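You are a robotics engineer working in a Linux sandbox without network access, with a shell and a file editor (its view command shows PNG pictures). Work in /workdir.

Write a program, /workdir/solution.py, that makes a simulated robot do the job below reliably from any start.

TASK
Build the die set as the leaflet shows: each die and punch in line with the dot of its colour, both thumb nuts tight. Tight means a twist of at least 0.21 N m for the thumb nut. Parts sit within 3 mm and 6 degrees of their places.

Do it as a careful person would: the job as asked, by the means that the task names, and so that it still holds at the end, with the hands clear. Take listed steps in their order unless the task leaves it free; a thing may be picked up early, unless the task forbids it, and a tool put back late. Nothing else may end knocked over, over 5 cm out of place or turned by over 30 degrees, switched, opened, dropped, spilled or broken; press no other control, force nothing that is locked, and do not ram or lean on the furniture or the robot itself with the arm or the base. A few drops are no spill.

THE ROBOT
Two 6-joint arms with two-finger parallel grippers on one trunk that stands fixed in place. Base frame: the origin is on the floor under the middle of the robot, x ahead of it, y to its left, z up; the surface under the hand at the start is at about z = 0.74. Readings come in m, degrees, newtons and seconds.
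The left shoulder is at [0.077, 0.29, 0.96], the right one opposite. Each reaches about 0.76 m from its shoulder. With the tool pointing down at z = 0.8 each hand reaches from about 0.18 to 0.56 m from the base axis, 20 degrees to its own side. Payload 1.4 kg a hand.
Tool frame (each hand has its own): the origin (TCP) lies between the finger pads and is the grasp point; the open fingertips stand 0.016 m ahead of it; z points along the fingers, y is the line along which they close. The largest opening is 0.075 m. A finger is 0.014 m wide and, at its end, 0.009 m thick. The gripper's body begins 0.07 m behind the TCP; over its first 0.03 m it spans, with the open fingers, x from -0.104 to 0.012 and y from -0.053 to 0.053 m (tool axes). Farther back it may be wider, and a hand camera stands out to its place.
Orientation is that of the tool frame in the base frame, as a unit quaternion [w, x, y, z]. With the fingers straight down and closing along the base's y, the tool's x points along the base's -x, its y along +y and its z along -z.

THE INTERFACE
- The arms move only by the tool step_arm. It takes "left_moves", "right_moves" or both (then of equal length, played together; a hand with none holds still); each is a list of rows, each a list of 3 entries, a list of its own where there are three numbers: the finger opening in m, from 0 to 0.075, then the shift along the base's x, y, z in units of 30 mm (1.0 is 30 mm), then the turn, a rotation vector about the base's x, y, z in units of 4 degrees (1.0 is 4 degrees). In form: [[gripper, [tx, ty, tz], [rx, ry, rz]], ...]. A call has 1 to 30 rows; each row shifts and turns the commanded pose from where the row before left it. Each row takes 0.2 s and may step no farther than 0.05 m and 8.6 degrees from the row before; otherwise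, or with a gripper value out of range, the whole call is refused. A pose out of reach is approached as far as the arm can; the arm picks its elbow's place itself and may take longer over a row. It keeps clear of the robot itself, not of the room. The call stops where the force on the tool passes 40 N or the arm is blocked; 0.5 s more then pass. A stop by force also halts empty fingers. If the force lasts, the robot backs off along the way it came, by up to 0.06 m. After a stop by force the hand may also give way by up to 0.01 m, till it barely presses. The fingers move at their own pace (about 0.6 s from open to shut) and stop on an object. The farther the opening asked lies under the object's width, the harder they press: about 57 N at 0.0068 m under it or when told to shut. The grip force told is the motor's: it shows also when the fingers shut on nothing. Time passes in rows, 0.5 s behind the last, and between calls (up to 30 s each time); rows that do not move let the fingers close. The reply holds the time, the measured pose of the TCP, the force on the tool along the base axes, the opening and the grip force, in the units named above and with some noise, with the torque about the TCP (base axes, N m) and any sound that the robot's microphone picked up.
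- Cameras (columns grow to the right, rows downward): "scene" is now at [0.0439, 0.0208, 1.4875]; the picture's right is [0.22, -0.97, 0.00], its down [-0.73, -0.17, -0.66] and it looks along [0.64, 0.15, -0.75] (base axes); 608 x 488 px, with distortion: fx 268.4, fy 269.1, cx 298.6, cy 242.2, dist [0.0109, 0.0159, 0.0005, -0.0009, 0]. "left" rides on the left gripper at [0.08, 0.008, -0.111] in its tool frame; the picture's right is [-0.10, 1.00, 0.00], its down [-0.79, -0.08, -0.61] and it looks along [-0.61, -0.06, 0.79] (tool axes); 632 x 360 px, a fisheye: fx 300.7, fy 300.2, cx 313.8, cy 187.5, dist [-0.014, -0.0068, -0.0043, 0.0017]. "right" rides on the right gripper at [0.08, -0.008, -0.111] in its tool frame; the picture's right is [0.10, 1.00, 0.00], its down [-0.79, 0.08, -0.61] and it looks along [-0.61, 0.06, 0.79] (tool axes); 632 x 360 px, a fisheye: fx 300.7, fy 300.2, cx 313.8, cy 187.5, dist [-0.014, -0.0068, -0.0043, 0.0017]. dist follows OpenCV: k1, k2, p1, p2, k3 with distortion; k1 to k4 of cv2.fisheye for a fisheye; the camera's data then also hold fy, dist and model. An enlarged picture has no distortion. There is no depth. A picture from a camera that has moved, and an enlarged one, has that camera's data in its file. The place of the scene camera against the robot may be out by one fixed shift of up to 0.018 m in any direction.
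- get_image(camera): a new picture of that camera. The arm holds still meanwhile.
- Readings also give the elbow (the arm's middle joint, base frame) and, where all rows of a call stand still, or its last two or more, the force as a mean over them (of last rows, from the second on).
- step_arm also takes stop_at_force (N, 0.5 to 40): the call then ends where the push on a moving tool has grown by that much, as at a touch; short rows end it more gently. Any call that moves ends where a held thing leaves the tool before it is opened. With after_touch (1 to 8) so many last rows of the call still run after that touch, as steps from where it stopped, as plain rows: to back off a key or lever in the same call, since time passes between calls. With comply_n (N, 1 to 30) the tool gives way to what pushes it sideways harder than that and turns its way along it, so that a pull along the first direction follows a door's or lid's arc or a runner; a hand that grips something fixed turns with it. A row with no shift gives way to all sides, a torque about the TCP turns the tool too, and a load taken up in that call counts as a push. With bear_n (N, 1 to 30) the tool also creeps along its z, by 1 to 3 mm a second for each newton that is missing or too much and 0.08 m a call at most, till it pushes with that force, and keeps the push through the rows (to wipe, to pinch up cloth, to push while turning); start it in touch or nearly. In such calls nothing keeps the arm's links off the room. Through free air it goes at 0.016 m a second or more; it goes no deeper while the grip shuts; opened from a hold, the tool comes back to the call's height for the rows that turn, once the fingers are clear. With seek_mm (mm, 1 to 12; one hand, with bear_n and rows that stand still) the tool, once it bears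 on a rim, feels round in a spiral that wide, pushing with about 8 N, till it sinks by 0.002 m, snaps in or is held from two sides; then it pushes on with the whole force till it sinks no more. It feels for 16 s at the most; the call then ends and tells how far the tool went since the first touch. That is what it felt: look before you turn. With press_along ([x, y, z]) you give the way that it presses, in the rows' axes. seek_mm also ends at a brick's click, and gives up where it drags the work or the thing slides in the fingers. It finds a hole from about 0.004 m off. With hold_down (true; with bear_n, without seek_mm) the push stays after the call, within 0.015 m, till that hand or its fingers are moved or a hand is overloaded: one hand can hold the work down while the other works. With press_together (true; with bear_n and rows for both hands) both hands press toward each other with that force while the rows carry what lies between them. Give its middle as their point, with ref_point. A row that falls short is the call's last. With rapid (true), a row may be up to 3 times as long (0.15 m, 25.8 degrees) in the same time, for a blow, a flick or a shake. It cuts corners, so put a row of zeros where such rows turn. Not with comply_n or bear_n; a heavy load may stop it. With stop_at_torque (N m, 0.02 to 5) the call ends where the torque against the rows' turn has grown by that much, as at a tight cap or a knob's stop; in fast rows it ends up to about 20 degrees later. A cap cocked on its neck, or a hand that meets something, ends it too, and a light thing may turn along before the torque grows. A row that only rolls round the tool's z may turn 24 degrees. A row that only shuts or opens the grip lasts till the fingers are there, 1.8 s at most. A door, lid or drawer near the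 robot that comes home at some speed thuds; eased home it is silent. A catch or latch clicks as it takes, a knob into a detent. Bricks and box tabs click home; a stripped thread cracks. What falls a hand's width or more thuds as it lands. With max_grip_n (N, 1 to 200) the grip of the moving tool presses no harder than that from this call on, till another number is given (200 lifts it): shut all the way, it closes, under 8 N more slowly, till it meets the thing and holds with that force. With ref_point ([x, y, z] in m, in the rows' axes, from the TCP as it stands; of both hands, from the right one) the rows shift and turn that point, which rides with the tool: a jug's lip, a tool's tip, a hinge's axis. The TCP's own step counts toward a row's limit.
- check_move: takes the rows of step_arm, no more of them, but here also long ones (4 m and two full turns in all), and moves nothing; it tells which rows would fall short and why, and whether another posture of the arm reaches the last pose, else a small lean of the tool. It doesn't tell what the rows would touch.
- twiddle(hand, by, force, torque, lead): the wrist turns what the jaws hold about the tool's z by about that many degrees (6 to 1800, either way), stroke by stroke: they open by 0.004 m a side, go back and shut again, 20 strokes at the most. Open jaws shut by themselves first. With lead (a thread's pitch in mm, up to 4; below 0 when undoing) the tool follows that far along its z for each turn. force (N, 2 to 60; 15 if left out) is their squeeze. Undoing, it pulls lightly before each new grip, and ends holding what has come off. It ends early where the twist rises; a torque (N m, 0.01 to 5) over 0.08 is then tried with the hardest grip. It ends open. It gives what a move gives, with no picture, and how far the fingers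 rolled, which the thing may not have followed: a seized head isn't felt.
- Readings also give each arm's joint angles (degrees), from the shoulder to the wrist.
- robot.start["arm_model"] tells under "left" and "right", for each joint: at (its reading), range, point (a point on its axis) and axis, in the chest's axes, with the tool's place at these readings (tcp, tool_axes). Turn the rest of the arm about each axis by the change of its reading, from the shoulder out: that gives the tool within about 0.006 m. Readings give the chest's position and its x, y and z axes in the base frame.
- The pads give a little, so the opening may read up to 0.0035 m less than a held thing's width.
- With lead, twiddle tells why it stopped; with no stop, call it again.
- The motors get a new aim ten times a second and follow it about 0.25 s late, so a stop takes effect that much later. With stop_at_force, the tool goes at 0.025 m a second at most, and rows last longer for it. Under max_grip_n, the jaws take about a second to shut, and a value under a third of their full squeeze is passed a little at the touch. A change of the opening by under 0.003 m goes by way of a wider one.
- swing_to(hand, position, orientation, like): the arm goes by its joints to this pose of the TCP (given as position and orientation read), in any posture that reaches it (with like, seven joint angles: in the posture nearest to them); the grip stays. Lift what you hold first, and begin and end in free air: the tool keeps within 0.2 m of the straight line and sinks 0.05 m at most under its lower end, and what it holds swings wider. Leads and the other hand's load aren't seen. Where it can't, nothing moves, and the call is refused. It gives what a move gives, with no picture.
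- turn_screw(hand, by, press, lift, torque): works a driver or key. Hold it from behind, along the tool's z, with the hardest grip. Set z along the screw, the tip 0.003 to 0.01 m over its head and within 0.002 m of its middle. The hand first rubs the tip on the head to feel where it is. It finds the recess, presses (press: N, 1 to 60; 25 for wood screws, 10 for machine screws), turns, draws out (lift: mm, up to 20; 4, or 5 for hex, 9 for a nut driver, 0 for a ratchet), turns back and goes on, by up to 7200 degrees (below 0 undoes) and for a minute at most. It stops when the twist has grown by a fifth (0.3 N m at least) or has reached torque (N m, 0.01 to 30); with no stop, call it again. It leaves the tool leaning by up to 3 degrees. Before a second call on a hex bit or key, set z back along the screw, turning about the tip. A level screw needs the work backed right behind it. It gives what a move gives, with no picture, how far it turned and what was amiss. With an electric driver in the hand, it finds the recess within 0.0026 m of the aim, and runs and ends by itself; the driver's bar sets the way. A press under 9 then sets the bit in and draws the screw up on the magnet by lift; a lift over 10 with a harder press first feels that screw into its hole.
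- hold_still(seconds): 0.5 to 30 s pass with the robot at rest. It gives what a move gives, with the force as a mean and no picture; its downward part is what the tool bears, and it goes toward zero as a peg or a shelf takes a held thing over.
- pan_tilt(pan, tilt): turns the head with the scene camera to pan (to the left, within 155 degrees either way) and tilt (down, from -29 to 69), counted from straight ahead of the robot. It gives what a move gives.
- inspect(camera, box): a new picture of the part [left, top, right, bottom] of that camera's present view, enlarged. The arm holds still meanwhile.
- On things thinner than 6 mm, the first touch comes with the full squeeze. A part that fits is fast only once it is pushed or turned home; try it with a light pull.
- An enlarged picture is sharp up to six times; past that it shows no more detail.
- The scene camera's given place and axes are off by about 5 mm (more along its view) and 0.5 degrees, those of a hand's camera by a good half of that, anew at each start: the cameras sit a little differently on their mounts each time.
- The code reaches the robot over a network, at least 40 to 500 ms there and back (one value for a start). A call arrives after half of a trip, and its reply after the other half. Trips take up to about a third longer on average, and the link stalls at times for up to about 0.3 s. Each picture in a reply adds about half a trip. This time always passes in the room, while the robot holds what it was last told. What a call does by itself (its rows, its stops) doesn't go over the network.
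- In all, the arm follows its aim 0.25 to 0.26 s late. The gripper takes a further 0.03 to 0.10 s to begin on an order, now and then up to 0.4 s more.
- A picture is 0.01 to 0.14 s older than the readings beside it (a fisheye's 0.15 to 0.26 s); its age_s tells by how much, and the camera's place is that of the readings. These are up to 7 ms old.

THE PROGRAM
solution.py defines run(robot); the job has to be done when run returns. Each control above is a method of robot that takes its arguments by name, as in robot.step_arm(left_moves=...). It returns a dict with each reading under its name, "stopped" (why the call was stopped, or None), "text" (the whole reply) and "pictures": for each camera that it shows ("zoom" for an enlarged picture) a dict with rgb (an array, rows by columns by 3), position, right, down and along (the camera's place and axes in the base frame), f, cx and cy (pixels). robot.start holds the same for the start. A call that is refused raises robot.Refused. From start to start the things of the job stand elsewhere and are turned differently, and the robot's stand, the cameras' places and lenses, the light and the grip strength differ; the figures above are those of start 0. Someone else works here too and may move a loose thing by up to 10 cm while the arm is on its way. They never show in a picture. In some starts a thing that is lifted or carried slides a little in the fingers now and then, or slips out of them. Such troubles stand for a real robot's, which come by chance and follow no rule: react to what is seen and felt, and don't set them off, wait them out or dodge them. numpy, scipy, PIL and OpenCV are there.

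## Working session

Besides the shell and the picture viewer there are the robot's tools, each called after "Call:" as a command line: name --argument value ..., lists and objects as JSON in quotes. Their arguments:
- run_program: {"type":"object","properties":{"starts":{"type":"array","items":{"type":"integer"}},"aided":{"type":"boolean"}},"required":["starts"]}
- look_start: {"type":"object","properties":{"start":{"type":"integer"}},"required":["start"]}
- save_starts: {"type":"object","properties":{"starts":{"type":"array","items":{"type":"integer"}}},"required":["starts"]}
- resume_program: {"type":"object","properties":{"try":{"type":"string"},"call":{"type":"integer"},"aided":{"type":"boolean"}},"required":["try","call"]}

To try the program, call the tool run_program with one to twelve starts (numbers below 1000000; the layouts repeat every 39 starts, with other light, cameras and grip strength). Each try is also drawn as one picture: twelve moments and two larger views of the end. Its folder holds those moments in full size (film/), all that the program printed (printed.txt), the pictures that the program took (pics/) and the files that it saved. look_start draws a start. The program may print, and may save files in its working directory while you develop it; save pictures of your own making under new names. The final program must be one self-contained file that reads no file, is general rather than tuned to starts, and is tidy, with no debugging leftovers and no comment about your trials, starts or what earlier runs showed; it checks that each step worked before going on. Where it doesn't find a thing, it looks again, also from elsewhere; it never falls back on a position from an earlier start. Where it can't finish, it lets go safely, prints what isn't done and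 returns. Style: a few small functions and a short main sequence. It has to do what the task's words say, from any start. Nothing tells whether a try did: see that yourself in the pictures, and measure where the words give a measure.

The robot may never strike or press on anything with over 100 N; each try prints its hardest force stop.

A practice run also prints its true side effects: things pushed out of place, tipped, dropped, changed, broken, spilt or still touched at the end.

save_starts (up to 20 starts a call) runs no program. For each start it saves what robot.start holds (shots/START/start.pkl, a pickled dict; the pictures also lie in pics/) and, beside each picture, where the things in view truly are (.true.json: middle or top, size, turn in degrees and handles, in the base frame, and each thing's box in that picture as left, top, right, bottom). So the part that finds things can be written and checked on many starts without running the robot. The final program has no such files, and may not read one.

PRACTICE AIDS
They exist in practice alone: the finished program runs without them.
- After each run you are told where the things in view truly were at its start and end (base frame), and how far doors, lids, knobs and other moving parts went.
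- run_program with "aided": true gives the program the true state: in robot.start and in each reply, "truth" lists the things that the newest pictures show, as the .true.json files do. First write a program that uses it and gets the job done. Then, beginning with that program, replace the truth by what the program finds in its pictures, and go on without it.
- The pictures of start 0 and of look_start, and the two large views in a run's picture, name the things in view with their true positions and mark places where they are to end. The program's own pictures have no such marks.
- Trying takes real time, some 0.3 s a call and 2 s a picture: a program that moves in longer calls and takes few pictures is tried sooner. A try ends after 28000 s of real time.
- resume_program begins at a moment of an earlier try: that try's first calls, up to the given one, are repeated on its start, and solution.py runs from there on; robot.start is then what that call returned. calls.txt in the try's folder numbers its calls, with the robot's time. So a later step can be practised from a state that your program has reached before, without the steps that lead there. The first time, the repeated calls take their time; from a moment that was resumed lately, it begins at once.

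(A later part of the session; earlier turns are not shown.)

```bash
cd /workdir; cat src/80_job.py
```

```text
# ---------------------------------------------------------------- looking

def corners_of(*things):
    return np.vstack([carry(thing.pose, thing.shape.corners) for thing in things])


def scene_picture(robot, area):
    size = np.array(robot.start["pictures"]["scene"]["rgb"].shape[1::-1]) - 1
    area = np.clip(area, 0, np.tile(size, 2)).round().astype(int).tolist()
    return robot.inspect(camera="scene", box=area)["pictures"]["zoom"]


def bench_view(robot, world):
    """A sharp view of the whole bench, taken with both arms out of the way."""
    for arm in world.arms:
        arm.park()
    lens, (depth, length), pictures = robot.start["pictures"]["scene"], world.bench_half / MM, []
    for start in np.arange(-2, 2) * length / 2:
        part = box((-depth, depth), (start - 15, start + length / 2 + 15), (0, 50)).corners
        rays = carry(inv(world.head.pose) @ world.bench.pose, part)
        pixels = [lens["cx"], lens["cy"]] + lens["f"] * rays[:, :2] / rays[:, 2:]
        pictures.append(scene_picture(robot, np.r_[pixels.min(0), pixels.max(0)]))
    return mosaic(pictures, world.head)


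def scan_bench(robot, world):
    """Finds the bench and all that is on it; returns the dots' places by colour."""
    picture = scene_picture(robot, [0, 0, 1e4, 1e4])
    world.head.put(None, camera_pose(picture), sigmas(10, 0.5))
    world.set_bench(as_view(picture, world.head))
    view = bench_view(robot, world)
    world.find_leaflet(view)
    for thing in world.kit:
        world.search(view, thing)
    world.find_rack(view)
    if not (world.base.found and world.holder.found):
        raise Trouble("the base or the holder is not in sight")
    return world.read_dots(view)


def survey(robot, world):
    for arm in world.arms:
        arm.see_fingers()
        arm.park()
    for pan, tilt in ((12, 55), (24, 50), (0, 60), (12, 45)):
        robot.pan_tilt(pan=pan, tilt=tilt)
        with survived():
            return scan_bench(robot, world)
    raise Trouble("the kit is not found")


def take_turn(arm):
    for other in arm.world.arms:
        if other is not arm:
            other.park()


def go_to_best(arm, poses, costs=0):
    """Travels to the one of these tool poses that is easiest and has most room."""
    room = arm.room(arm.tool.rough_joints(poses), arm.world.solids(arm.held))
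    arm.travel(arm.joints_to(poses[(costs + np.minimum(strain(arm, poses, 0), 99) - room / (2 * MM)).argmin()]))


def overlook(arm, spot, height, tilt=10, spin=0):
    """Takes the hand to where its camera looks down on the spot; the height is in mm, the angles in degrees."""
    shoulder, reach = SHOULDER[:2] * [1, arm.side], (430 + 10 * min(tilt, 0)) * MM
    azimuth, radius = np.arctan2(*(spot[:2] - shoulder)[::-1]), min(norm(spot[:2] - shoulder) - 30 * MM, reach)
    pose = (shift(*shoulder, BENCH_Z + height * MM) @ turn(Z, azimuth) @ shift(radius)
            @ turn(Z, spin * DEG * (radius < reach)) @ turn(Y, -tilt * DEG) @ DOWN)
    backs, ups = grid(np.arange(6) * 20 * MM, np.arange(3) * 20 * MM)
    take_turn(arm)
    go_to_best(arm, shift(-backs, 0, ups) @ pose, (backs + ups) / (20 * MM))


def look(arm, thing):
    """Corrects the belief by a picture of the thing, and by the plates and blocks that it shows."""
    world, view = arm.world, arm.view(corners_of(thing))
    slack = np.diag(sigmas(2, 2) if is_plate(thing) else sigmas([2, 2, 0], 0))
    loose = thing.parent is None and thing not in (world.base, world.holder)
    seen = any(world.observe(view, thing, slack * wider) for wider in ((1, 3) if loose else (0,)))
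    for other in world.things():
        if other is not thing and is_flat(other):
            world.observe(view, other)
    return seen


def get_bearings(arm):
    """Calibrates an arm by looking at the base and the holder from high above."""
    base, holder = arm.world.base, arm.world.holder
    for thing, *stance in ((base, 230), (holder, 200), (base, 190, 0, 50), (base, 190, 20, -50)):
        with survived():
            overlook(arm, thing.pose[:3, 3], *stance)
            look(arm, thing)


def hand_views(world):
    """Wide views from the hands: over the base and the holder, along the bench, and back along its near edge."""
    rows = carry(world.bench.pose, grid((0, -0.3), np.linspace(-0.7, 0.7, 4), [0]).T * [*world.bench_half, 0])
    for spot, tilt in zip([world.base.pose[:3, 3], world.holder.pose[:3, 3], *rows], 6 * [0] + 4 * [-22]):
        for arm in sorted(world.arms, key=lambda arm: -arm.side * spot[Y])[:1 + (abs(spot[Y]) < 0.15)]:
            with survived():
                overlook(arm, spot, 210, tilt)
            yield arm.view(spot[None], least=360)


def take_stock(robot, world, wanted):
    """Finds anew all that is not yet fitted; the wanted thing is looked for from elsewhere too."""
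    def find(view, thing):
        return (thing.found and world.observe(view, thing, np.diag(sigmas([4, 4, 0], [0, 0, 3])))
                or world.search(view, thing))

    view = bench_view(robot, world)
    world.find_leaflet(view)
    seen = [thing for thing in world.kit
            if not thing.fitted and (thing is wanted and world.search(view, thing) or find(view, thing))]
    doubted = wanted not in seen or wanted.mishaps % 3 == 2
    if doubted and not any(find(view, wanted) for view in hand_views(world)) and wanted not in seen:
        wanted.found = False
        raise Trouble(f"the {wanted} is nowhere to be seen")


# ---------------------------------------------------------------- picking and placing

STEEL = 73e3  # N per cubic metre
ASIDES = np.array([(0, 0), (0, 0), (1.5, 0), (-1.5, 0), (0, 1.5), (0, -1.5)]) * MM


def approach(arm, target, thing):
    """Travels to the pose that target() gives; where that is a narrow place, looks at the thing before going in."""
    rungs = arm.way_out(arm.joints_to(target()), arm.world.solids(arm.held))
    if len(rungs) > 4:
        arm.travel(rungs[-1])
        look(arm, thing)
    arm.travel(arm.joints_to(target()))


def grips(arm, thing):
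    hold = arm.tool.seen_from(thing)[0] if is_round(thing) else np.eye(4)
    return -4.5 * MM < arm.width - grip_width(thing, hold) < 2.5 * MM


def pick(arm, thing, grasp, leeway):
    lift = lift_for(arm.world, thing, thing.pose, leeway.hover)
    take_turn(arm)
    arm.opening = grip_width(thing, grasp) + leeway.gap
    approach(arm, lambda: up(lift, thing.pose @ grasp), thing)
    for height, within in ((LOW_HOVER, 3 * MM), (0, 2 * MM)):
        if not look(arm, thing):
            raise Trouble(f"the {thing} is not where it was")
        arm.settle(up((arm.tool.pose - thing.pose @ grasp)[Z, 3], thing.pose @ grasp), within, 5 * MM)
        arm.slide(up(height, thing.pose @ grasp))
    look(arm, thing)
    arm.settle(thing.pose @ grasp, 1 * MM, 1 * MM, tries=3)
    arm.grip(0.0)
    if not grips(arm, thing):
        raise Trouble(f"the grip on the {thing} failed")
    take_hold(arm, thing)
    arm.rise(lift)
    if not see_hold(arm, arm.view(corners_of(thing), 130)):
        raise Trouble(f"the {thing} is not seen in the hand")


def take_hold(arm, thing):
    """Lets the thing ride on the hand, centred and squared between the pads; a punch gripped askew stays so."""
    thing.hand_to(arm.tool)
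    endwise = is_endwise(inv(thing.local))
    roll, skew = abs(thing.local[Y, Z]) / DEG * (not endwise), abs(thing.local[Y, X]) / DEG * is_flat(thing)
    levels = np.array([0.5] if endwise else [0, 1])
    if thing.kind == "punch" and roll > 3.5:
        levels, roll = np.array([0.9]), roll / 4
    if is_flat(thing):
        thing.local = inv(squared(inv(thing.local)))
        arm.tool.load = STEEL * thing.shape.solids[0].hull.volume, thing.local[:3, 3]
    lengthwise = np.r_[thing.local[:3, X] * skew / 3 * MM, 0, 0, 0]
    thing.loosen(np.c_[thing.slack(sigmas([0.5, 2.5, 0.5], [2.5 + roll, 2 + skew / 12, 2.5]), PINCH), lengthwise])
    middle = list(product((-0.05, 0.05) if is_flat(thing) else [0], [0], thing.shape.height * levels))
    thing.pin(arm.tool, middle, Y, 0.0, 0.3 * MM + thing.shape.height * max(roll + skew / 4 - 3, 0) * DEG / 3)
    arm.held = thing


def see_hold(arm, view, may_swing=True):
    """Sees how the thing sits in the fingers, where it may have slid; tells whether it is there."""
    sinking = np.r_[arm.tool.pose[Z, :3] * [2.5, 0, 2.5] * MM, 0, 0, 0]
    slack = np.c_[arm.held.slack(sigmas([0.7, 0.2, 0.7], [0.5, 8 * may_swing, 0.5]), PINCH), sinking]
    return any(arm.world.observe(view, arm.held, slack * wider) for wider in (1, 3))


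def plan_release(arm, goal):
    """The variant of the goal pose that suits the true hold best, and the height to let go at."""
    thing = arm.held
    hold, variants = arm.tool.seen_from(thing)[0], symmetries(thing, 2)
    for drop in (goal.drop, goal.drop + 3 * MM):
        (costs,), (heights,) = release_costs(arm, thing, hold[None], goal._replace(drop=drop), arm.world.solids(thing),
                                             variants, 0.3 * MM)
        if costs.min() < np.inf:
            return goal._replace(pose=goal.pose @ variants[costs.argmin()]), heights[costs.argmin()]
    raise Trouble(f"the {thing} cannot be put down as it is held")


def tool_for(arm, goal, height, aside=(0, 0)):
    return shift(*aside, height) @ placed(goal) @ arm.tool.seen_from(arm.held)[0]


def height_over(thing, goal):
    """How far the thing, or a plate's higher end, is above the goal."""
    feet = np.outer(PILLARS, [MM * is_flat(thing), 0, 0])
    return (carry(thing.pose, feet) - carry(placed(goal), feet))[:, Z].max()


def look_at_work(arm, goal):
    """Sees how the thing is held and where it is to go. Over the bare bench, the hold need not be seen."""
    thing, world = arm.held, arm.world
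    view = arm.view(corners_of(thing, *[goal.frame] * bool(goal.frame)))
    guided = is_round(thing) and height_over(thing, goal) < goal.entry - 28 * MM
    if not see_hold(arm, view, not guided) and goal.frame:
        raise Trouble(f"the {thing} is not seen in the hand")
    return [other for other in world.things() if other is not thing and is_flat(other) and world.observe(view, other)]


def bring_over(arm, goal):
    """Carries the thing over its goal and makes sure of the place; from the side, if the thing itself hides it."""
    def over(aside=0.0):
        return tool_for(arm, goal, goal.entry + 18 * MM) @ shift(0, aside)

    approach(arm, over, goal.frame or arm.held)
    if not look_at_work(arm, goal) and goal.frame:
        go_to_best(arm, over(np.array([-35, 35]) * MM))
        if not look_at_work(arm, goal):
            raise Trouble(f"the {goal.frame} is not where it was")
        arm.travel(arm.joints_to(over()))


def line_up(arm, goal, height, aside):
    foot, free = arm.held.seen_from(arm.tool)[0][:3, 3], height > goal.entry
    arm.settle(tool_for(arm, goal, height, aside), 1 * MM, 1.5 * MM, foot, 3 if free else 1, free)
    look_at_work(arm, goal)
    arm.settle(tool_for(arm, goal, height, aside), 0.7 * MM, 2 * MM, foot, 5 if free else 1, free)


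def feel_hole(thing, goal):
    """A punch that is in its hole passes through the hole's middle; that tells how it is tilted in the fingers."""
    depth = goal.entry - height_over(thing, goal)
    if thing.kind == "punch" and goal.frame and depth > 6 * MM:
        thing.loosen(thing.slack(sigmas(0, [0.5, 3, 0]), PINCH))
        for axis in (X, Y):
            thing.pin(goal.frame, [[0, 0, min(depth - 3 * MM, 15 * MM)]], axis, goal.pose[axis, 3], 0.6 * MM)


def work_down(arm, goal, release, aside):
    """Lowers the held thing by stages, stirring it where it catches; returns the height at which it ends."""
    height, step, stuck = height_over(arm.held, goal), 10 * MM, 0
    if arm.room(arm.tool.rough_joints(tool_for(arm, goal, release)[None]), arm.world.walls())[0] < -4 * MM:
        raise Trouble(f"the {arm.held} cannot be put down as it is held")
    while height > release + 1.5 * MM and stuck < 3:
        stage = max(release - 0.5 * MM, height - step)
        arm.slide(tool_for(arm, goal, stage, aside), 5 * MM, free=False)
        if stuck:
            arm.stir((0.5 + 1.5 * stuck) * MM)
        look_at_work(arm, goal)
        feel_hole(arm.held, goal)
        height = height_over(arm.held, goal)
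        stuck = stuck + 1 if height > stage + 2 * MM else 0
        step = 6 * MM if stuck else 18 * MM
    return height


def lower(arm, goal, release):
    """Brings the held thing down to where it is let go; if it will not go, backs off and tries a little aside."""
    height = goal.entry
    for aside in ASIDES:
        line_up(arm, goal, height + 4 * MM, aside)
        height = work_down(arm, goal, release, aside)
        if height < max(release + 3 * MM, goal.drop * is_round(arm.held)) or not goal.frame:
            return
    raise Trouble(f"the {arm.held} does not go in")


def leave_on_bench(thing, goal):
    """A thing that is let go aslant topples; a punch comes to lie on its head and on the end of its shaft."""
    thing.hand_to(None)
    topple = abs(np.sin(2 * lean(goal.pose)))
    thing.loosen(np.diag(sigmas(1.5 + 6 * topple, 2 + 20 * topple)))
    for drum in thing.shape.drums[:2] if thing.kind == "punch" else ():
        thing.pin(None, [[0, 0, drum.foot * MM]], Z, BENCH_Z + drum.radius * MM, 0.3 * MM)


def put(arm, goal):
    thing, world = arm.held, arm.world
    goal, release = plan_release(arm, goal)
    bring_over(arm, goal)
    try:
        lower(arm, goal, release)
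    except Trouble:
        arm.rise(max(goal.entry + 15 * MM - height_over(thing, goal), 0))
        raise
    if is_flat(thing):
        pose, arm.tool.load = arm.tool.pose, NO_LOAD
        arm.slide(pose, free=False)
    arm.grip(max(grip_width(thing), arm.width + 1 * MM) + RELEASE_GAP)
    arm.held = None
    if goal.frame:
        thing.put(goal.frame, goal.pose, sigmas([0.5, 0.5, 0.3], 0.5))
    else:
        leave_on_bench(thing, goal)
    arm.rise(max(25 * MM, goal.entry - release))
    view = arm.view(corners_of(thing, *[goal.frame] * bool(goal.frame)))
    if goal.frame:
        world.observe(view, goal.frame)
    if not world.observe(view, thing, np.diag(sigmas([1.5, 1.5, 2 + release / MM / 2], 4))):
        raise Trouble(f"the {thing} is not where it was put")


def is_at(thing, goal):
    """Whether the thing is at its goal; a nut may be lower on its thread."""
    pose = inv(placed(goal)) @ thing.pose
    if thing.kind == "nut":
        pose[Z, 3] = max(pose[Z, 3], 0)
    return thing.found and norm(pose[:3, 3]) < 2.5 * MM and lean(pose) < 5 * DEG


def let_go(arm):
    """Opens the hand and takes it up and out of the work."""
    if arm.held:
        arm.held.hand_to(None)
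        arm.held.found, arm.held, arm.tool.load = False, None, NO_LOAD
    if arm.opening < arm.width + 1 * MM:
        arm.grip(min(arm.width + RELEASE_GAP, FULL_OPENING))
    arm.retreat()


def sink(arm):
    """Takes the hand straight down as far as there is room."""
    poses = up(-np.arange(0, 0.3, 2 * MM), arm.tool.pose)
    free = arm.room(arm.tool.rough_joints(poses), arm.world.solids(arm.held)) > 1.5 * MM
    arm.slide(poses[max(np.argmin(free & np.isfinite(strain(arm, poses, 0))) - 1, 0)])


def set_aside(arm, goal):
    """Puts down what the hand still grips, where it is easy to get from there to the goal; else right below."""
    arm.grip(0.0)
    if grips(arm, arm.held):
        arm.retreat()
        move = best_stop([Picks(arm, arm.held, None, arm.world.solids(arm.held))], goal)
        if move.goal:
            put(arm, move.goal)
        else:
            sink(arm)


def free_hand(arm, goal=None):
    for _ in range(2):
        with survived():
            if arm.held:
                set_aside(arm, goal)
            break
    let_go(arm)


def recover(robot, world, thing):
    """Frees the hands and looks at everything anew; if mishaps go on, calibrates the arms anew too."""
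    for arm in world.arms:
        free_hand(arm, thing.goal)
    for arm in world.arms if thing.mishaps % 4 == 3 else ():
        world.belief.fade(arm.tool.offset, np.ones(6), np.full(6, 1 * DEG))
        get_bearings(arm)
    take_stock(robot, world, thing)


def install(robot, world, thing, goal, in_order=True):
    """Brings the thing to its goal; after a mishap, starts afresh from a new look at the bench."""
    thing.goal, thing.fitted = goal, False
    for _ in range(9):
        try:
            if not (in_order and thing.found):
                recover(robot, world, thing)
            if not is_at(thing, goal):
                move = next_move(world, thing, goal)
                pick(move.arm, thing, move.grasp, move.leeway)
                put(move.arm, move.goal)
            in_order, thing.fitted = True, is_at(thing, goal)
            if thing.fitted:
                return
        except Trouble as trouble:
            print(trouble)
            in_order, thing.mishaps = False, thing.mishaps + 1
    raise Trouble(f"the {thing} is not in its place")


def steps(world, dots):
    """The leaflet's steps: each thing with its goal."""
    def goal(x, z, entry, drop, frame=world.base):
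        return Goal(frame, shift(x * MM, 0, z * MM), entry * MM, drop * MM)

    punch_plate = world.parts("punch plate")[0]
    for colour, x in sorted(dots.items(), key=lambda dot: abs(dot[1])):
        yield world.parts("die", colour)[0], goal(x, 12, 12, 3)
    for spacer, x in zip(world.parts("spacer"), PILLARS):
        yield spacer, goal(x, 24, 104, 45)
    yield world.parts("stripper plate")[0], goal(0, 40, 88, 30)
    for spring, x in zip(world.parts("spring"), PILLARS):
        yield spring, goal(x, 48, 80, 20)
    yield punch_plate, goal(0, 80, 48, 6)
    way = np.sign(punch_plate.seen_from(world.base)[0][X, X])
    for colour, x in dots.items():
        yield world.parts("punch", colour)[0], goal(way * x, -41, 51, 27, punch_plate)
    yield world.parts("top plate")[0], goal(0, 100, 28, 3)
    for nut, x in zip(world.parts("nut"), PILLARS):
        yield nut, goal(x, 119.5, 8.5, 3)
```

```bash
cd /workdir; cat src/50_world.py src/70_plan.py
```

```text
# ---------------------------------------------------------------- the bench and what is on it

COLOURS = ("green", "red", "yellow", "blue")
KIT = ([("base", "silver"), ("holder", "silver"), ("punch plate", "silver"), ("stripper plate", "black"),
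        ("top plate", "orange")] + list(product(("die", "punch"), COLOURS))
       + 2 * [("spacer", "bronze"), ("spring", "purple"), ("nut", "black")])
BENCH_ASPECT = 0.385
STAND = box((-200, 160), (-430, 430), (780, 892))
FURNITURE = [box(xs, (-1200, 1200), zs) for xs, zs in (  # about the bench's middle: its top, the wall, the window sill
    ((-225, 600), (-30, 0)), ((230, 600), (0, 700)), ((160, 600), (211, 261)))]
GOOD_FIT, FIRM_FIT, SURE_FIT = 0.45, 0.58, 0.62
NO_SLACK = np.zeros((6, 1))
Rest = namedtuple("Rest", "parent local spread")


def is_plate(thing):
    return thing.kind.endswith("plate")


def is_flat(thing):
    return is_plate(thing) or thing.kind in ("base", "holder")


def is_grey(thing):
    return thing.paint in ("silver", "black")


def is_over(flat, point):
    return (np.abs(carry(inv(flat.pose), point[None])[0, :2]) < flat.shape.solids[0].corners[:, :2].max(0)).all()


def on_floor(shape, attitude, z):
    """The attitude, raised or lowered till the shape rests at the height z."""
    return shift(z=z - carry(attitude, shape.corners)[:, Z].min()) @ attitude


class World:
    def __init__(self):
        self.belief, self.arms = Belief(), []
        self.kit = [Thing(self.belief, kind, paint) for kind, paint in KIT]
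        self.base, self.holder = self.kit[:2]
        self.leaflet, self.rack = Thing(self.belief, "leaflet", "bench"), Thing(self.belief, "rack")
        self.head, self.bench, self.bench_half = Frame(self.belief), Frame(self.belief), None
        self.seat_rows = {"die": 0, "punch": 0}

    def things(self):
        return [thing for thing in self.kit + [self.leaflet, self.rack] if thing.found]

    def parts(self, kind, paint=None):
        return [thing for thing in self.kit if thing.kind == kind and paint in (None, thing.paint)]

    def solids(self, but):
        """(solid, pose) pairs for the furniture and all things but one."""
        poses = [([STAND], np.eye(4)), (FURNITURE, self.bench.pose)][:1 + (self.bench_half is not None)]
        poses += [(thing.shape.solids, thing.pose) for thing in self.things() if thing is not but]
        return [(solid, pose) for solids, pose in poses for solid in solids]

    def walls(self):
        """The same for the leaflet and all that is behind the bench."""
        return [(self.leaflet.shape.solids[0], self.leaflet.pose), *((solid, self.bench.pose) for solid in FURNITURE[1:])]

    def bodies(self, origin, but):
        """The planes of all that can block the sight, in the frame of the origin."""
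        hands = [(solid, pose) for arm in self.arms for pose in [arm.tool.pose] for solid in arm.blinds()]
        return [solid.planes @ inv(pose) @ origin for solid, pose in self.solids(but) + hands]

    def fit(self, view, thing, bodies=None, slack=NO_SLACK, wider=1):
        guess, jacobian = thing.seen_from(view.camera)
        added = jacobian[:, thing.slot] @ slack
        doubt = wider ** 2 * jacobian @ self.belief.cov @ jacobian.T + added @ added.T
        held = isinstance(thing.parent, Tool)
        return Fitter(view, thing.shape, None if held else thing.paint, guess, doubt,
                      bodies or self.bodies(view.camera.pose, thing)).run(0.5 if bodies else 0.3)

    def accept(self, view, thing, fit):
        self.belief.learn(thing.seen_from(view.camera)[1], fit.information, fit.pull)

    def observe(self, view, thing, slack=NO_SLACK):
        """Corrects the belief by the thing's edges; tells whether it was seen. It may have moved by the slack."""
        fit = self.fit(view, thing)
        if fit.score < 0.68:
            moved = self.fit(view, thing, slack=slack, wider=2)
            if moved.score > max(fit.score + 0.12, GOOD_FIT + 0.05):
                fit = moved
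                thing.loosen(slack)
        seen = fit.score > FIRM_FIT or (
            fit.score > GOOD_FIT and norm(gap(fit.pose, thing.seen_from(view.camera)[0])[:3]) < 3 * MM)
        if seen:
            self.accept(view, thing, fit)
        return seen

    def set_bench(self, view):
        """Finds the bench by the large patches of its colour; the robot's own stand may hide its near edge."""
        mask = cv2.morphologyEx(view.mask("bench"), cv2.MORPH_OPEN, np.ones((3, 3)))
        patches = [patch for patch in contours(mask) if cv2.contourArea(patch) > 0.006 * mask.size]
        if not patches:
            raise Trouble("the bench is not in sight")
        (x, y), (length, depth), yaw = footprint(view.on_level(np.vstack(patches), BENCH_Z))
        unseen = max(BENCH_ASPECT * length - depth, 0)
        self.bench.put(None, shift(x - unseen / 2, y, BENCH_Z) @ turn(Z, yaw % np.pi - np.pi / 2), np.zeros(6))
        self.anchor(self.bench, view.camera)
        self.bench_half = np.array([depth + unseen, length]) / 2

    def find_leaflet(self, view):
        """The leaflet stands where its border has the bench's colour outside, but not inside."""
        x, y, yaw = np.meshgrid(np.arange(-60, 61, 8), np.arange(-140, 141, 8), np.arange(-12, 13, 2))
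        poses = (shift(x * MM, y * MM) @ turn(Z, yaw * DEG)).reshape(-1, 4, 4)
        seen = inv(view.camera.pose) @ self.bench.pose @ poses
        outside, inside = (view.share("bench", carry(seen, leaflet_border(margin))) for margin in (7, -7))
        self.leaflet.put(self.bench, poses[(outside - inside).argmax()], sigmas([5, 6, 0], [0, 0, 1.2]))
        self.leaflet.found = True
        self.observe(view, self.leaflet)

    def on_bench(self, points, margin=0.0):
        return (np.abs(carry(inv(self.bench.pose), points)[..., :2]) < self.bench_half - margin).all(-1)

    def patches(self, view, thing):
        """Outlines of what has the thing's paint and is not explained by something else."""
        mask, to_camera = view.mask(thing.paint).copy(), inv(view.camera.pose)

        def outline(pose, corners):
            return cv2.convexHull(view.project(carry(to_camera @ pose, corners)).astype(np.int32))

        pixels = np.mgrid[:view.size[0]:4, :view.size[1]:4].T
        front, side, top = STAND.corners.max(0) + [15 * MM, 15 * MM, 0]
        low, high, level = (view.on_level(pixels.reshape(-1, 2), z) for z in (BENCH_Z, BENCH_Z + 40 * MM, top))
        on_stand = (level[:, X] < front) & (np.abs(level[:, Y]) < side) & (view.camera.pose[Z, 3] > top)
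        over_bench = (self.on_bench(low, 2 * MM) | self.on_bench(high, 2 * MM)) & ~(on_stand & is_grey(thing))
        mask &= cv2.resize(over_bench.reshape(pixels.shape[:2]).astype(np.uint8), view.size)
        for other in self.things():
            alike = other is self.leaflet or thing.paint == ("bronze" if other is self.rack else other.paint)
            for solid in other.shape.solids[:1 + (other is self.rack)]:
                inside = cv2.fillConvexPoly(np.zeros_like(mask), outline(other.pose, solid.corners), 1)
                if alike or cv2.mean(mask, inside)[0] > 0.3:
                    mask[inside > 0] = 0
        for operation in [cv2.MORPH_OPEN] * (thing.paint == "black") + [cv2.MORPH_CLOSE]:
            mask = cv2.morphologyEx(mask, operation, np.ones((3, 3)))
        cv2.drawContours(mask, contours(mask), -1, 1, cv2.FILLED)
        brush = 17 if is_flat(thing) else 13 if thing.paint == "black" else 3
        return contours(cv2.morphologyEx(mask, cv2.MORPH_OPEN, cv2.getStructuringElement(cv2.MORPH_ELLIPSE, [brush] * 2)))

    def flat_rests(self, view, thing, patch, level):
        """Where a plate or block may lie to give that patch; if the patch is too short, one end of it is hidden."""
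        def resting_at(z):
            end, _, top = thing.shape.solids[0].corners.max(0)
            middle, (length, _), yaw = footprint(view.on_level(patch, z + top))
            unseen = end - length / 2
            return shift(*middle, z) @ turn(Z, yaw) @ shift(unseen * np.array([-1, 1] if unseen > 10 * MM else [0]))

        lows, highs = resting_at(BENCH_Z), resting_at(BENCH_Z + RAIL_TOP * MM)
        if not is_plate(thing):
            return [Rest(None, low @ turn(Z, flip), sigmas([10, 10, 0], [0, 0, 4]))
                    for low in lows for flip in (0, np.pi) if level]
        x, y, _ = np.abs(carry(inv(self.rack.pose) @ highs[0], thing.shape.skin)).T / MM
        poses = (highs if ((np.abs(x - 50) < 6) & (y < 105)).any() else lows) if self.rack.found else [*highs, *lows]
        spread = sigmas([8, 8, 0.2], [0.1, 0.1, 4]) if level else sigmas([8, 8, 3], [7, 4, 4])
        return [Rest(None, pose, spread) for pose in poses]

    def round_rests(self, view, thing, patch, upright):
        spot = cv2.convexHull(patch)[:, 0]
        spot = np.array([cv2.minEnclosingCircle(spot)[0]])
        painted = thing.shape.solids[0].corners.mean(0)[None]
        for x, y in HOLDER_SEATS if thing.kind in self.seat_rows and self.holder.found else ():
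            depth = thing.shape.drums[0].foot * (1 if upright else 0.25)
            seat = shift(x * MM, y * MM, (HOLDER_TOP - depth) * MM)
            head = carry(self.holder.pose @ seat, painted)
            aside = (view.on_level(spot, head[0, Z]) - head)[0] @ self.holder.pose[:3, :3]
            if upright and norm(aside) < 10 * MM:
                yield Rest(self.holder, seat, sigmas([0.5, 0.5, 0.3], [0.5, 0.5, 0]))
            elif not upright and norm(aside) < painted[0, Z] / 2:
                stuck = nudge(seat, np.r_[-0.2 * aside, np.cross([0, 0, 1.2], aside) / painted[0, Z]])
                yield Rest(None, self.holder.pose @ stuck, sigmas([2, 2, 5], [6, 6, 0]))
        leans = [0] if upright else {"punch": [86], "nut": [45, 90, 180]}.get(thing.kind, [90, 180])
        attitudes = [turn(Z, yaw * DEG) @ turn(Y, angle * DEG)
                     for angle in leans for yaw in range(0, 360 if angle % 180 else 1, 30)]
        flats = [other for other in self.things() if is_flat(other)]
        for attitude, floor in product(attitudes, [None] + flats):
            level = carry(floor.pose, floor.shape.solids[0].corners)[:, Z].max() if floor else BENCH_Z
            pose = on_floor(thing.shape, attitude, level)
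            head = carry(pose, painted)[0]
            pose = shift(*view.on_level(spot, head[Z])[0] - head) @ pose
            below = [flat for flat in flats if is_over(flat, pose[:3, 3])]
            if (floor in below) if floor else not {self.base, self.holder} & set(below):
                yield Rest(None, pose, sigmas([3, 3, 0], 0) if upright else sigmas([3, 3, 1], [3, 3, 10]))

    def best_rest(self, view, thing, rests):
        """Of (patch, rest) pairs, the rest whose edges fit the view best."""
        best, bodies = (NO_FIT, None), self.bodies(view.camera.pose, thing)
        for patch, rest in rests:
            thing.put(*rest)
            corners = view.project(carry(thing.seen_from(view.camera)[0], thing.shape.solids[0].corners))
            share = cv2.contourArea(patch) / cv2.contourArea(cv2.convexHull(corners.astype(np.float32)))
            if 0.25 < share < 2.2 and self.on_bench(thing.pose[None, :3, 3], 20 * MM * is_flat(thing)):
                self.anchor(thing, view.camera)
                fit = self.fit(view, thing, bodies)
                fit = fit._replace(score=fit.score - 0.15 * np.maximum(abs(np.log(share)) - [0.2, 0.7], 0).sum())
                best = max(best, (fit, rest), key=lambda pair: pair[0].score)
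        return best

    def anchor(self, thing, camera):
        """Lets a thing that was placed by a picture share the errors of that picture's camera."""
        if thing.parent is None:
            pose, drift = camera.locate()
            ray = thing.local[:3, 3] - pose[:3, 3]
            along_level = np.diag([1.0, 1, 1, 0, 0, 1])
            along_level[:3, Z] -= ray / ray[Z]
            change = np.eye(Belief.SIZE)
            change[thing.slot] += along_level @ lever(ray) @ drift
            self.belief.cov = change @ self.belief.cov @ change.T

    def search(self, view, thing):
        """Looks for the thing all over the view, however it lies; tells whether it was seen."""
        former, was_found = Rest(thing.parent, thing.seen_from(thing.parent)[0], sigmas(2, 1)), thing.found
        thing.found = False
        patches, rests = self.patches(view, thing), self.flat_rests if is_flat(thing) else self.round_rests
        fit, rest = self.best_rest(view, thing, [(p, r) for p in patches for r in rests(view, thing, p, True)])
        if fit.score < SURE_FIT or is_plate(thing):
            tipped = self.best_rest(view, thing, [(p, r) for p in patches for r in rests(view, thing, p, False)])
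            likely = is_plate(thing) or thing.mishaps and thing.paint != "black"
            if tipped[0].score > max(fit.score + 0.08, GOOD_FIT if likely else FIRM_FIT):
                fit, rest = tipped
        if thing.goal:
            home = Rest(thing.goal.frame, thing.goal.pose, sigmas([0.5, 0.5, 2], 0.5))
            thing.put(*home)
            at_home = self.fit(view, thing, self.bodies(view.camera.pose, thing))
            if at_home.score > max(fit.score - 0.05, FIRM_FIT):
                fit, rest = at_home, home
        seen = fit.score > GOOD_FIT
        thing.put(*rest if seen else former)
        thing.found = seen or was_found
        if seen:
            self.anchor(thing, view.camera)
            self.accept(view, thing, fit)
            if thing.parent is self.holder:
                self.seat_rows[thing.kind] = thing.local[Y, 3]
        return seen

    def find_rack(self, view):
        """The rack is looked for under the stripper plate; it tells how high the plates lie."""
        pose = self.parts("stripper plate")[0].pose
        self.rack.put(None, shift(*pose[:2, 3], BENCH_Z) @ turn(Z, heading(pose)), sigmas([5, 10, 0], [0, 0, 2]))
        self.anchor(self.rack, view.camera)
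        self.rack.found = self.observe(view, self.rack)
        for plate in filter(is_plate, self.kit):
            self.search(view, plate)

    def read_dots(self, view):
        """The colours of the base's dots, along its x."""
        base = self.base.seen_from(view.camera)[0]
        shares = {(colour, x): view.share(colour, carry(base, ring(3, BASE_TOP, x, DOT_ROW)[0]))
                  for colour, x in product(COLOURS, STATIONS)}
        order = max(permutations(COLOURS), key=lambda colours: sum(map(shares.get, zip(colours, STATIONS))))
        if sorted(map(shares.get, zip(order, STATIONS)))[1] < 0.3:
            raise Trouble("the dots on the base cannot be read")
        return dict(zip(order, STATIONS))


def contours(mask):
    return [patch[:, 0] for patch in cv2.findContours(mask, cv2.RETR_EXTERNAL, cv2.CHAIN_APPROX_NONE)[0]]


def footprint(points):
    """The middle, the long and the short side, and the long side's heading of the rectangle round the points."""
    middle, sides, angle = cv2.minAreaRect(points[:, :2].astype(np.float32))
< truncated lines 266-284 >
...Z, np.array([0, np.pi]))
TILTS = np.array([-45, -30, -20, -10, 0, 10, 20, 28, 35, 42, 48, 54]) * DEG
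TIP_HEIGHT = {"die": 14.5, "punch": 53, "spacer": 5, "spring": 18, "nut": 7}
HOVER, LOW_HOVER, RELEASE_GAP, MARGIN = 30 * MM, 14 * MM, 7 * MM, 1.2 * MM
PINCH = np.array([0, 0, 12]) * MM
SWINGS = shift(*PINCH) @ turn(Y, np.array([-2.5, 2.5]) * DEG) @ shift(*-PINCH)  # how far a hold may differ from the plan

# A place for a part, in a frame: it meets its hole or pin `entry` above the pose, and may be let go `drop` above it.
Goal = namedtuple("Goal", "frame pose entry drop")
# How much wider than a thing the fingers open to pick it, and from how high they come down to it.
Leeway = namedtuple("Leeway", "gap hover")
AMPLE, SCANT = Leeway(12 * MM, HOVER), Leeway(6 * MM, LOW_HOVER)
Move = namedtuple("Move", "cost arm grasp leeway goal")
NO_MOVE = Move(np.inf, None, None, None, None)


def is_round(thing):
    return not is_flat(thing)


def is_endwise(holds):
    return np.abs(holds[..., Z, Y]).max(initial=0) > 0.7


def grip_width(thing, holds=np.eye(4)):
    """The opening that fits the thing, for tool poses in its frame; a plate needs more if they lie askew."""
    if is_endwise(holds):
        return thing.shape.height
    width, skew = np.ptp(thing.shape.solids[0].corners[:, Y]), np.abs(holds[..., X, Y]).max(initial=0)
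    return width / np.cos(15 * DEG) if is_round(thing) else (width + 14 * MM * skew) / np.sqrt(1 - skew ** 2)


def symmetries(thing, step):
    return turn(Z, np.arange(0, 360, step if is_round(thing) else 180) * DEG)


def placed(goal):
    return (goal.frame.pose if goal.frame else np.eye(4)) @ goal.pose


def tilted(tilts):
    """The tool tilted about its closing line, with the lowest corners of its pads level with the origin."""
    corner = 6.5 * MM * np.clip(tilts / (45 * DEG), -1, 1)
    raised = shift(z=(6.5 * MM - np.abs(corner)) * np.abs(np.sin(tilts)))
    return raised @ turn(Y, -tilts) @ DOWN @ shift(0.5 * MM - corner, 0, -16.5 * MM)


def grid(*ranges):
    return np.array(list(product(*ranges)), float).T


def plate_grasps(thing, pose, effort):
    tilts, rolls, offsets, skews = grid(*[
        ((-30, -20, -10, 0, 10, 20, 35), (0, -7, 7), (0, -15, 15, -28, 28), [0]),
        (range(-48, 55, 6), range(-20, 21, 4), range(-72, 73, 9), [0]),
        (range(-48, 55, 6), range(-12, 13, 4), range(-27, 28, 9), (-33, -26, 26, 33))][effort])
    middle, on_bench = thing.shape.height / 2, pose[Z, 3] < BENCH_Z + 6 * MM
    poses = (shift(offsets * MM, 0, middle) @ turn(Z, skews * DEG) @ turn(X, rolls * DEG)
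             @ shift(z=min(2 * MM - middle, 0 if on_bench else -3.5 * MM)) @ tilted(tilts * DEG))
    return FLIPS @ poses[:, None], (tilts / 30) ** 2 + (rolls / 5) ** 2 + (offsets / 22) ** 2 + np.abs(skews) / 3


def squared(holds):
    """Tool poses in a plate's frame, once the closing pads have turned the plate square to them."""
    pinch = shift(*carry(holds, PINCH[None])[..., 0, :].T)
    return pinch @ turn(Z, np.arctan(holds[..., X, Y] / holds[..., Y, Y])) @ inv(pinch) @ holds


def upright_grasps(thing, effort):
    tilts, rolls, offsets = grid(*[
        (TILTS / DEG, [0], (0, -3.5, 3.5) if thing.kind == "die" else [0]),
        (range(-57, 64, 3), range(-24, 25, 6), [0]),
        (range(-58, 64, 3), range(-21, 22, 3), (-2.5, 2.5))][effort])
    head, slant = thing.shape.drums[0], np.abs(np.sin(rolls * DEG))
    usual = TIP_HEIGHT[thing.kind] if effort < 2 else head.top - 7
    tips = np.minimum(usual + 25 * slant, head.top - 3.5 - head.radius * slant)
    poses = (turn(Z, (tilts + rolls) % 10 * DEG) @ shift(offsets * MM, 0, tips * MM) @ turn(X, rolls * DEG)
             @ tilted(tilts * DEG))
    odd = np.abs(offsets) * (0.4 + (tilts / 14) ** 2 * (effort == 0))
    return SPINS @ poses[:, None], (tilts / 28) ** 2 + (rolls / 7) ** 2 + odd


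def fallen_grasps(thing, pose, effort):
    """Grasps across the head of a thing that lies or stands on its head; with most effort, on a lying one's ends."""
    lying, head = lean(pose) < 150 * DEG, carry(pose, thing.shape.solids[0].corners)
    endwise = lying and effort > 1 and thing.kind != "punch"
    tilts, rolls, offsets, spins = grid(TILTS / DEG, *[(0, -8, 8), (0, -3.5, 3.5)] if effort else [[0], [0]],
                                        np.array([0, 180] if lying else [0]) + 90 * endwise)
    middle = carry(pose, thing.shape.corners).mean(0) if endwise else head.mean(0)
    tips = max(head[:, Z].min() + 2.5 * MM, head.mean(0)[Z] - 7 * MM) + 0.4 * MM * np.abs(rolls)
    tools = (turn(Z, np.arctan2(pose[Y, Z], pose[X, Z]) + spins * DEG) @ shift(offsets * MM) @ turn(X, rolls * DEG)
             @ tilted(tilts * DEG))
    variants = inv(pose) @ shift(*middle[:2], tips)[:, None] @ SPINS[:1 if lying else None] @ tools[:, None]
    return variants, (tilts / 28) ** 2 + (rolls / 5) ** 2 + np.abs(offsets) / 2


def grasps(thing, pose, effort):
    """Tool poses in the thing's frame, each with its variants by symmetry, and their costs; odder ones with effort."""
    if is_flat(thing):
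        return plate_grasps(thing, pose, effort)
    return upright_grasps(thing, effort) if lean(pose) < 30 * DEG else fallen_grasps(thing, pose, effort)


def strain(arm, tools, lift):
    """How near the arm comes to its limits, at these tool poses and the lift above them."""
    worst = 0
    for poses in (tools, up(lift, tools)):
        q = arm.tool.rough_joints(poses)
        spare = np.minimum(q - JOINT_RANGE[:, 0], JOINT_RANGE[:, 1] - q)
        cost = (np.array([4, 4, 12, 4, 4, 4]) * DEG / np.maximum(spare, 1e-6)).sum(-1)
        worst = np.maximum(worst, np.where((spare > 2 * DEG).all(-1), cost, np.inf))
    return worst


def pose_costs(arm, tools, lift, opening, solids, margin=MARGIN):
    """The strain, and how near the solids come to the gripper and to its camera's line of sight."""
    costs = strain(arm, tools, lift)
    if solids is None:
        return np.where(carry(tools, PALM.corners)[..., Z].min(-1) > BENCH_Z + margin, costs, np.inf)
    balls, sight = hand_cloud(round(opening / MM)), np.linspace(arm.camera.local[:3, 3], [14 * MM, 0, -6 * MM], 20)
    some = np.vstack([balls[::12], balls[-12:]])
    for height, cloud, weight in ((0, some, 0), (lift, some, 0), (0, balls, 1)):
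        rest = np.isfinite(costs)
        gaps = arm.gaps(up(height, tools[rest]), cloud, solids)
        crowding = (4 * MM / np.maximum(gaps, 1e-6) - 0.16).sum(1) + 8 * np.maximum(2 - gaps.min(1) / MM, 0)
        costs[rest] += np.where(gaps.min(1) > margin, weight * crowding, np.inf)
    rest = np.isfinite(costs)
    sight_gaps = clearances(carry(tools[rest], sight), np.zeros(len(sight)), solids, 6 * MM).min(1)
    costs[rest] += np.where(sight_gaps > -2 * MM, (6 - sight_gaps / MM) ** 2 / 8, np.inf)
    return costs


def lift_for(world, thing, pose, hover):
    """How far a thing is raised when it is picked: out of its hole, or off its pillar."""
    if thing.kind in ("die", "punch") and pose[Z, 3] > BENCH_Z + 3 * MM:
        return max(hover, (thing.shape.drums[0].foot + 15) * MM)
    return max(hover, (BENCH_Z + (STUD_TOP + 12) * MM - pose[Z, 3]) * is_over(world.base, pose[:3, 3]))


def release_costs(arm, thing, holds, goal, solids, variants, margin=MARGIN):
    """For tool poses in the thing's frame: the cost of each variant at the goal, and the height to let go at."""
    tools = placed(goal) @ variants @ holds[:, None]
    costs, heights = np.full(tools.shape[:2], np.inf), np.zeros(tools.shape[:2])
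    for height in np.linspace(0, goal.drop, 4 if goal.drop and solids else 1):
        rest = costs > 6
        new = pose_costs(arm, up(height, tools[rest]), goal.entry + 15 * MM - height,
                         grip_width(thing, holds) + RELEASE_GAP, solids, margin) + 4 * height / max(goal.drop, MM)
        heights[rest] = np.where(new < costs[rest], height, heights[rest])
        costs[rest] = np.minimum(costs[rest], new)
    return costs, heights


class Picks:
    """The ways to pick a thing from a pose with one arm."""

    def __init__(self, arm, thing, pose, solids, effort=0, leeway=AMPLE):
        self.arm, self.thing, self.solids, self.leeway, self.untried = arm, thing, solids, leeway, {}
        if arm.held is thing and pose is None:
            self.holds, self.costs = arm.tool.seen_from(thing)[0][None], np.zeros(1)
            return
        pose = up(max(BENCH_Z - carry(pose, thing.shape.corners)[:, Z].min(), 0), pose)
        variants, own = grasps(thing, pose, effort)
        lift, opening = lift_for(arm.world, thing, pose, leeway.hover), grip_width(thing, variants) + leeway.gap
        variety = np.random.default_rng(thing.mishaps).exponential(min(thing.mishaps, 3), len(own))
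        costs = pose_costs(arm, pose @ variants, lift, opening, solids) + (own + variety)[:, None]
        order = [i for i in np.argsort(costs.min(1))[:24] if np.isfinite(costs[i].min())]
        self.holds, self.costs = variants[order, costs[order].argmin(1)], costs[order].min(1)
        if solids:
            self.untried = dict(enumerate(up(lift, pose @ self.holds)))

    def way_cost(self, number):
        """What the narrowness of the way to a grasp adds to its cost."""
        probe = copy(self.arm)
        probe.held, probe.opening = None, grip_width(self.thing, self.holds[number]) + self.leeway.gap
        rungs = probe.way_out(probe.tool.rough_joints(self.untried.pop(number)), self.solids)
        room = probe.eased(rungs, self.solids)[1].min()
        return (6 * MM / room) ** 2 if room > 1.5 * MM else np.inf

    def best(self, extras=0, goal=None):
        """The cheapest move, with these extra costs for the grasps."""
        while np.isfinite(costs := self.costs + extras).any():
            number = costs.argmin()
            if number not in self.untried:
                return Move(costs[number], self.arm, self.holds[number], self.leeway, goal)
            self.costs[number] += self.way_cost(number)
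        return NO_MOVE

    def to(self, goal, solids):
        if not np.isfinite(self.costs).any():
            return NO_MOVE
        holds = squared(self.holds) if is_flat(self.thing) else self.holds
        variants = symmetries(self.thing, 5 if goal.frame and solids else 10)
        costs = release_costs(self.arm, self.thing, holds, goal, solids, variants)[0].min(1)
        if goal.entry:
            highest = up(goal.entry + 15 * MM, placed(goal)) @ variants @ holds[:, None]
            brittle = np.any([np.isinf(strain(self.arm, highest @ swing, 0)).all(1) for swing in SWINGS], axis=0)
            rolls = np.abs(holds[:, Z, Y]) / DEG
            costs += (lean(DOWN @ holds) / (22 * DEG)) ** 2 + 8 * brittle + rolls * (self.thing.kind == "punch")
            costs[rolls > 10] = np.inf
        return self.best(costs, goal)


def cheapest(moves):
    return min(moves, key=lambda move: move.cost)


def rest_attitudes(thing):
    """How a thing may be set down. Near the bench the hand cannot turn it by a full quarter; it falls the last bit."""
    if is_flat(thing):
        return turn(Z, np.arange(0, 180, 45) * DEG)
    upright, lying, overturned = ([78], [90], [102]) if thing.kind == "punch" else ([0], [0, 12, 90], [102])
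    leans = (upright, lying, overturned)[round(lean(thing.pose) / (90 * DEG))]
    return [turn(Z, yaw * DEG) @ turn(Y, angle * DEG) for angle in leans for yaw in range(0, 360 if angle else 1, 60)]


def rest_stops(world, thing):
    """Free places on the bench, or a plate's on the rack, where the thing can be set down to be picked anew."""
    spots = carry(world.bench.pose, grid(*(np.arange(-half, half, 30 * MM) for half in world.bench_half), [0]).T)
    spots = spots[world.on_bench(spots, 45 * MM)]
    places = [(shift(*spots.T) @ on_floor(thing.shape, attitude, 0), []) for attitude in rest_attitudes(thing)]
    if is_flat(thing) and world.rack.found:
        places.append((world.rack.pose @ shift(0, np.arange(-72, 73, 12) * MM, RAIL_TOP * MM), world.rack.shape.solids))
    for poses, props in places:
        others = [(solid, pose) for solid, pose in world.solids(thing) if solid not in [STAND, *FURNITURE, *props]]
        points, room = carry(poses, thing.shape.skin[::3]), (20 if is_flat(thing) else 30) * MM
        free = clearances(points, np.zeros(points.shape[1]), others, room).min(1) >= room
        free &= world.on_bench(points, 20 * MM).all(1) & (norm(poses[:, :3, 3] - thing.pose[:3, 3], axis=1) > 30 * MM)
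        yield from (Goal(None, pose, 0.0, (7.5 if is_flat(thing) else 3 * (lean(pose) > 0)) * MM) for pose in poses[free])


def free_seats(world, thing):
    """The holder's empty holes, for a die or a punch."""
    taken = [other.pose[:2, 3] for other in world.things() if other is not thing and is_round(other)]
    for x, y in HOLDER_SEATS if thing.kind in world.seat_rows and world.holder.found else ():
        depth = thing.shape.drums[0].foot * MM
        seat = Goal(world.holder, shift(x * MM, y * MM, HOLDER_TOP * MM - depth), depth, 4 * MM)
        if y * world.seat_rows[thing.kind] > 0 and all(norm(placed(seat)[:2, 3] - at) > 20 * MM for at in taken):
            yield seat


def best_stop(picks, goal, best=NO_MOVE):
    """The move to the stop from which it is easiest to get to the goal, unless the given move is better."""
    def by_way_of(stop, solids):
        first = cheapest(pick.to(stop, solids) for pick in picks)
        if first.cost == np.inf or not goal:
            return first
        second = cheapest(Picks(arm, thing, placed(stop), solids).to(goal, solids) for arm in world.arms)
        return first._replace(cost=first.cost + min(second.cost, 40 + 10 * lean(stop.pose)) + 1)

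    thing, world = picks[0].thing, picks[0].arm.world
    rng, middle = np.random.default_rng(thing.mishaps), (thing.pose[:3, 3] + world.base.pose[:3, 3]) / 2
    spots = sorted(rest_stops(world, thing), key=lambda stop: rng.random() * norm(stop.pose[:3, 3] - middle) ** 2)
    stops = [*free_seats(world, thing), *spots[:70]]
    hopes = sorted((by_way_of(stop, None) for stop in stops), key=lambda move: move.cost)
    for count, hope in enumerate(hopes):
        if hope.cost < best.cost and count < 2 + best.cost / 4:
            best = cheapest([best, by_way_of(hope.goal, picks[0].solids)])
    return best


def next_move(world, thing, goal):
    """The move that takes the thing to its goal, or to a stop on the way there."""
    solids, picks = world.solids(thing), []
    for effort, leeway, enough in ((0, AMPLE, 6), (1, AMPLE, 20), (2, AMPLE, 30), (1, SCANT, 0), (2, SCANT, np.inf)):
        picks += [Picks(arm, thing, thing.pose, solids, effort, leeway) for arm in world.arms]
        if any(pick.best().cost < enough for pick in picks):
            direct = cheapest(pick.to(goal, solids) for pick in picks)
            best = direct if direct.cost < 11 else best_stop(picks, goal, direct)
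            if best.cost < np.inf:
                return best
    raise Trouble(f"the {thing} cannot be reached")
```

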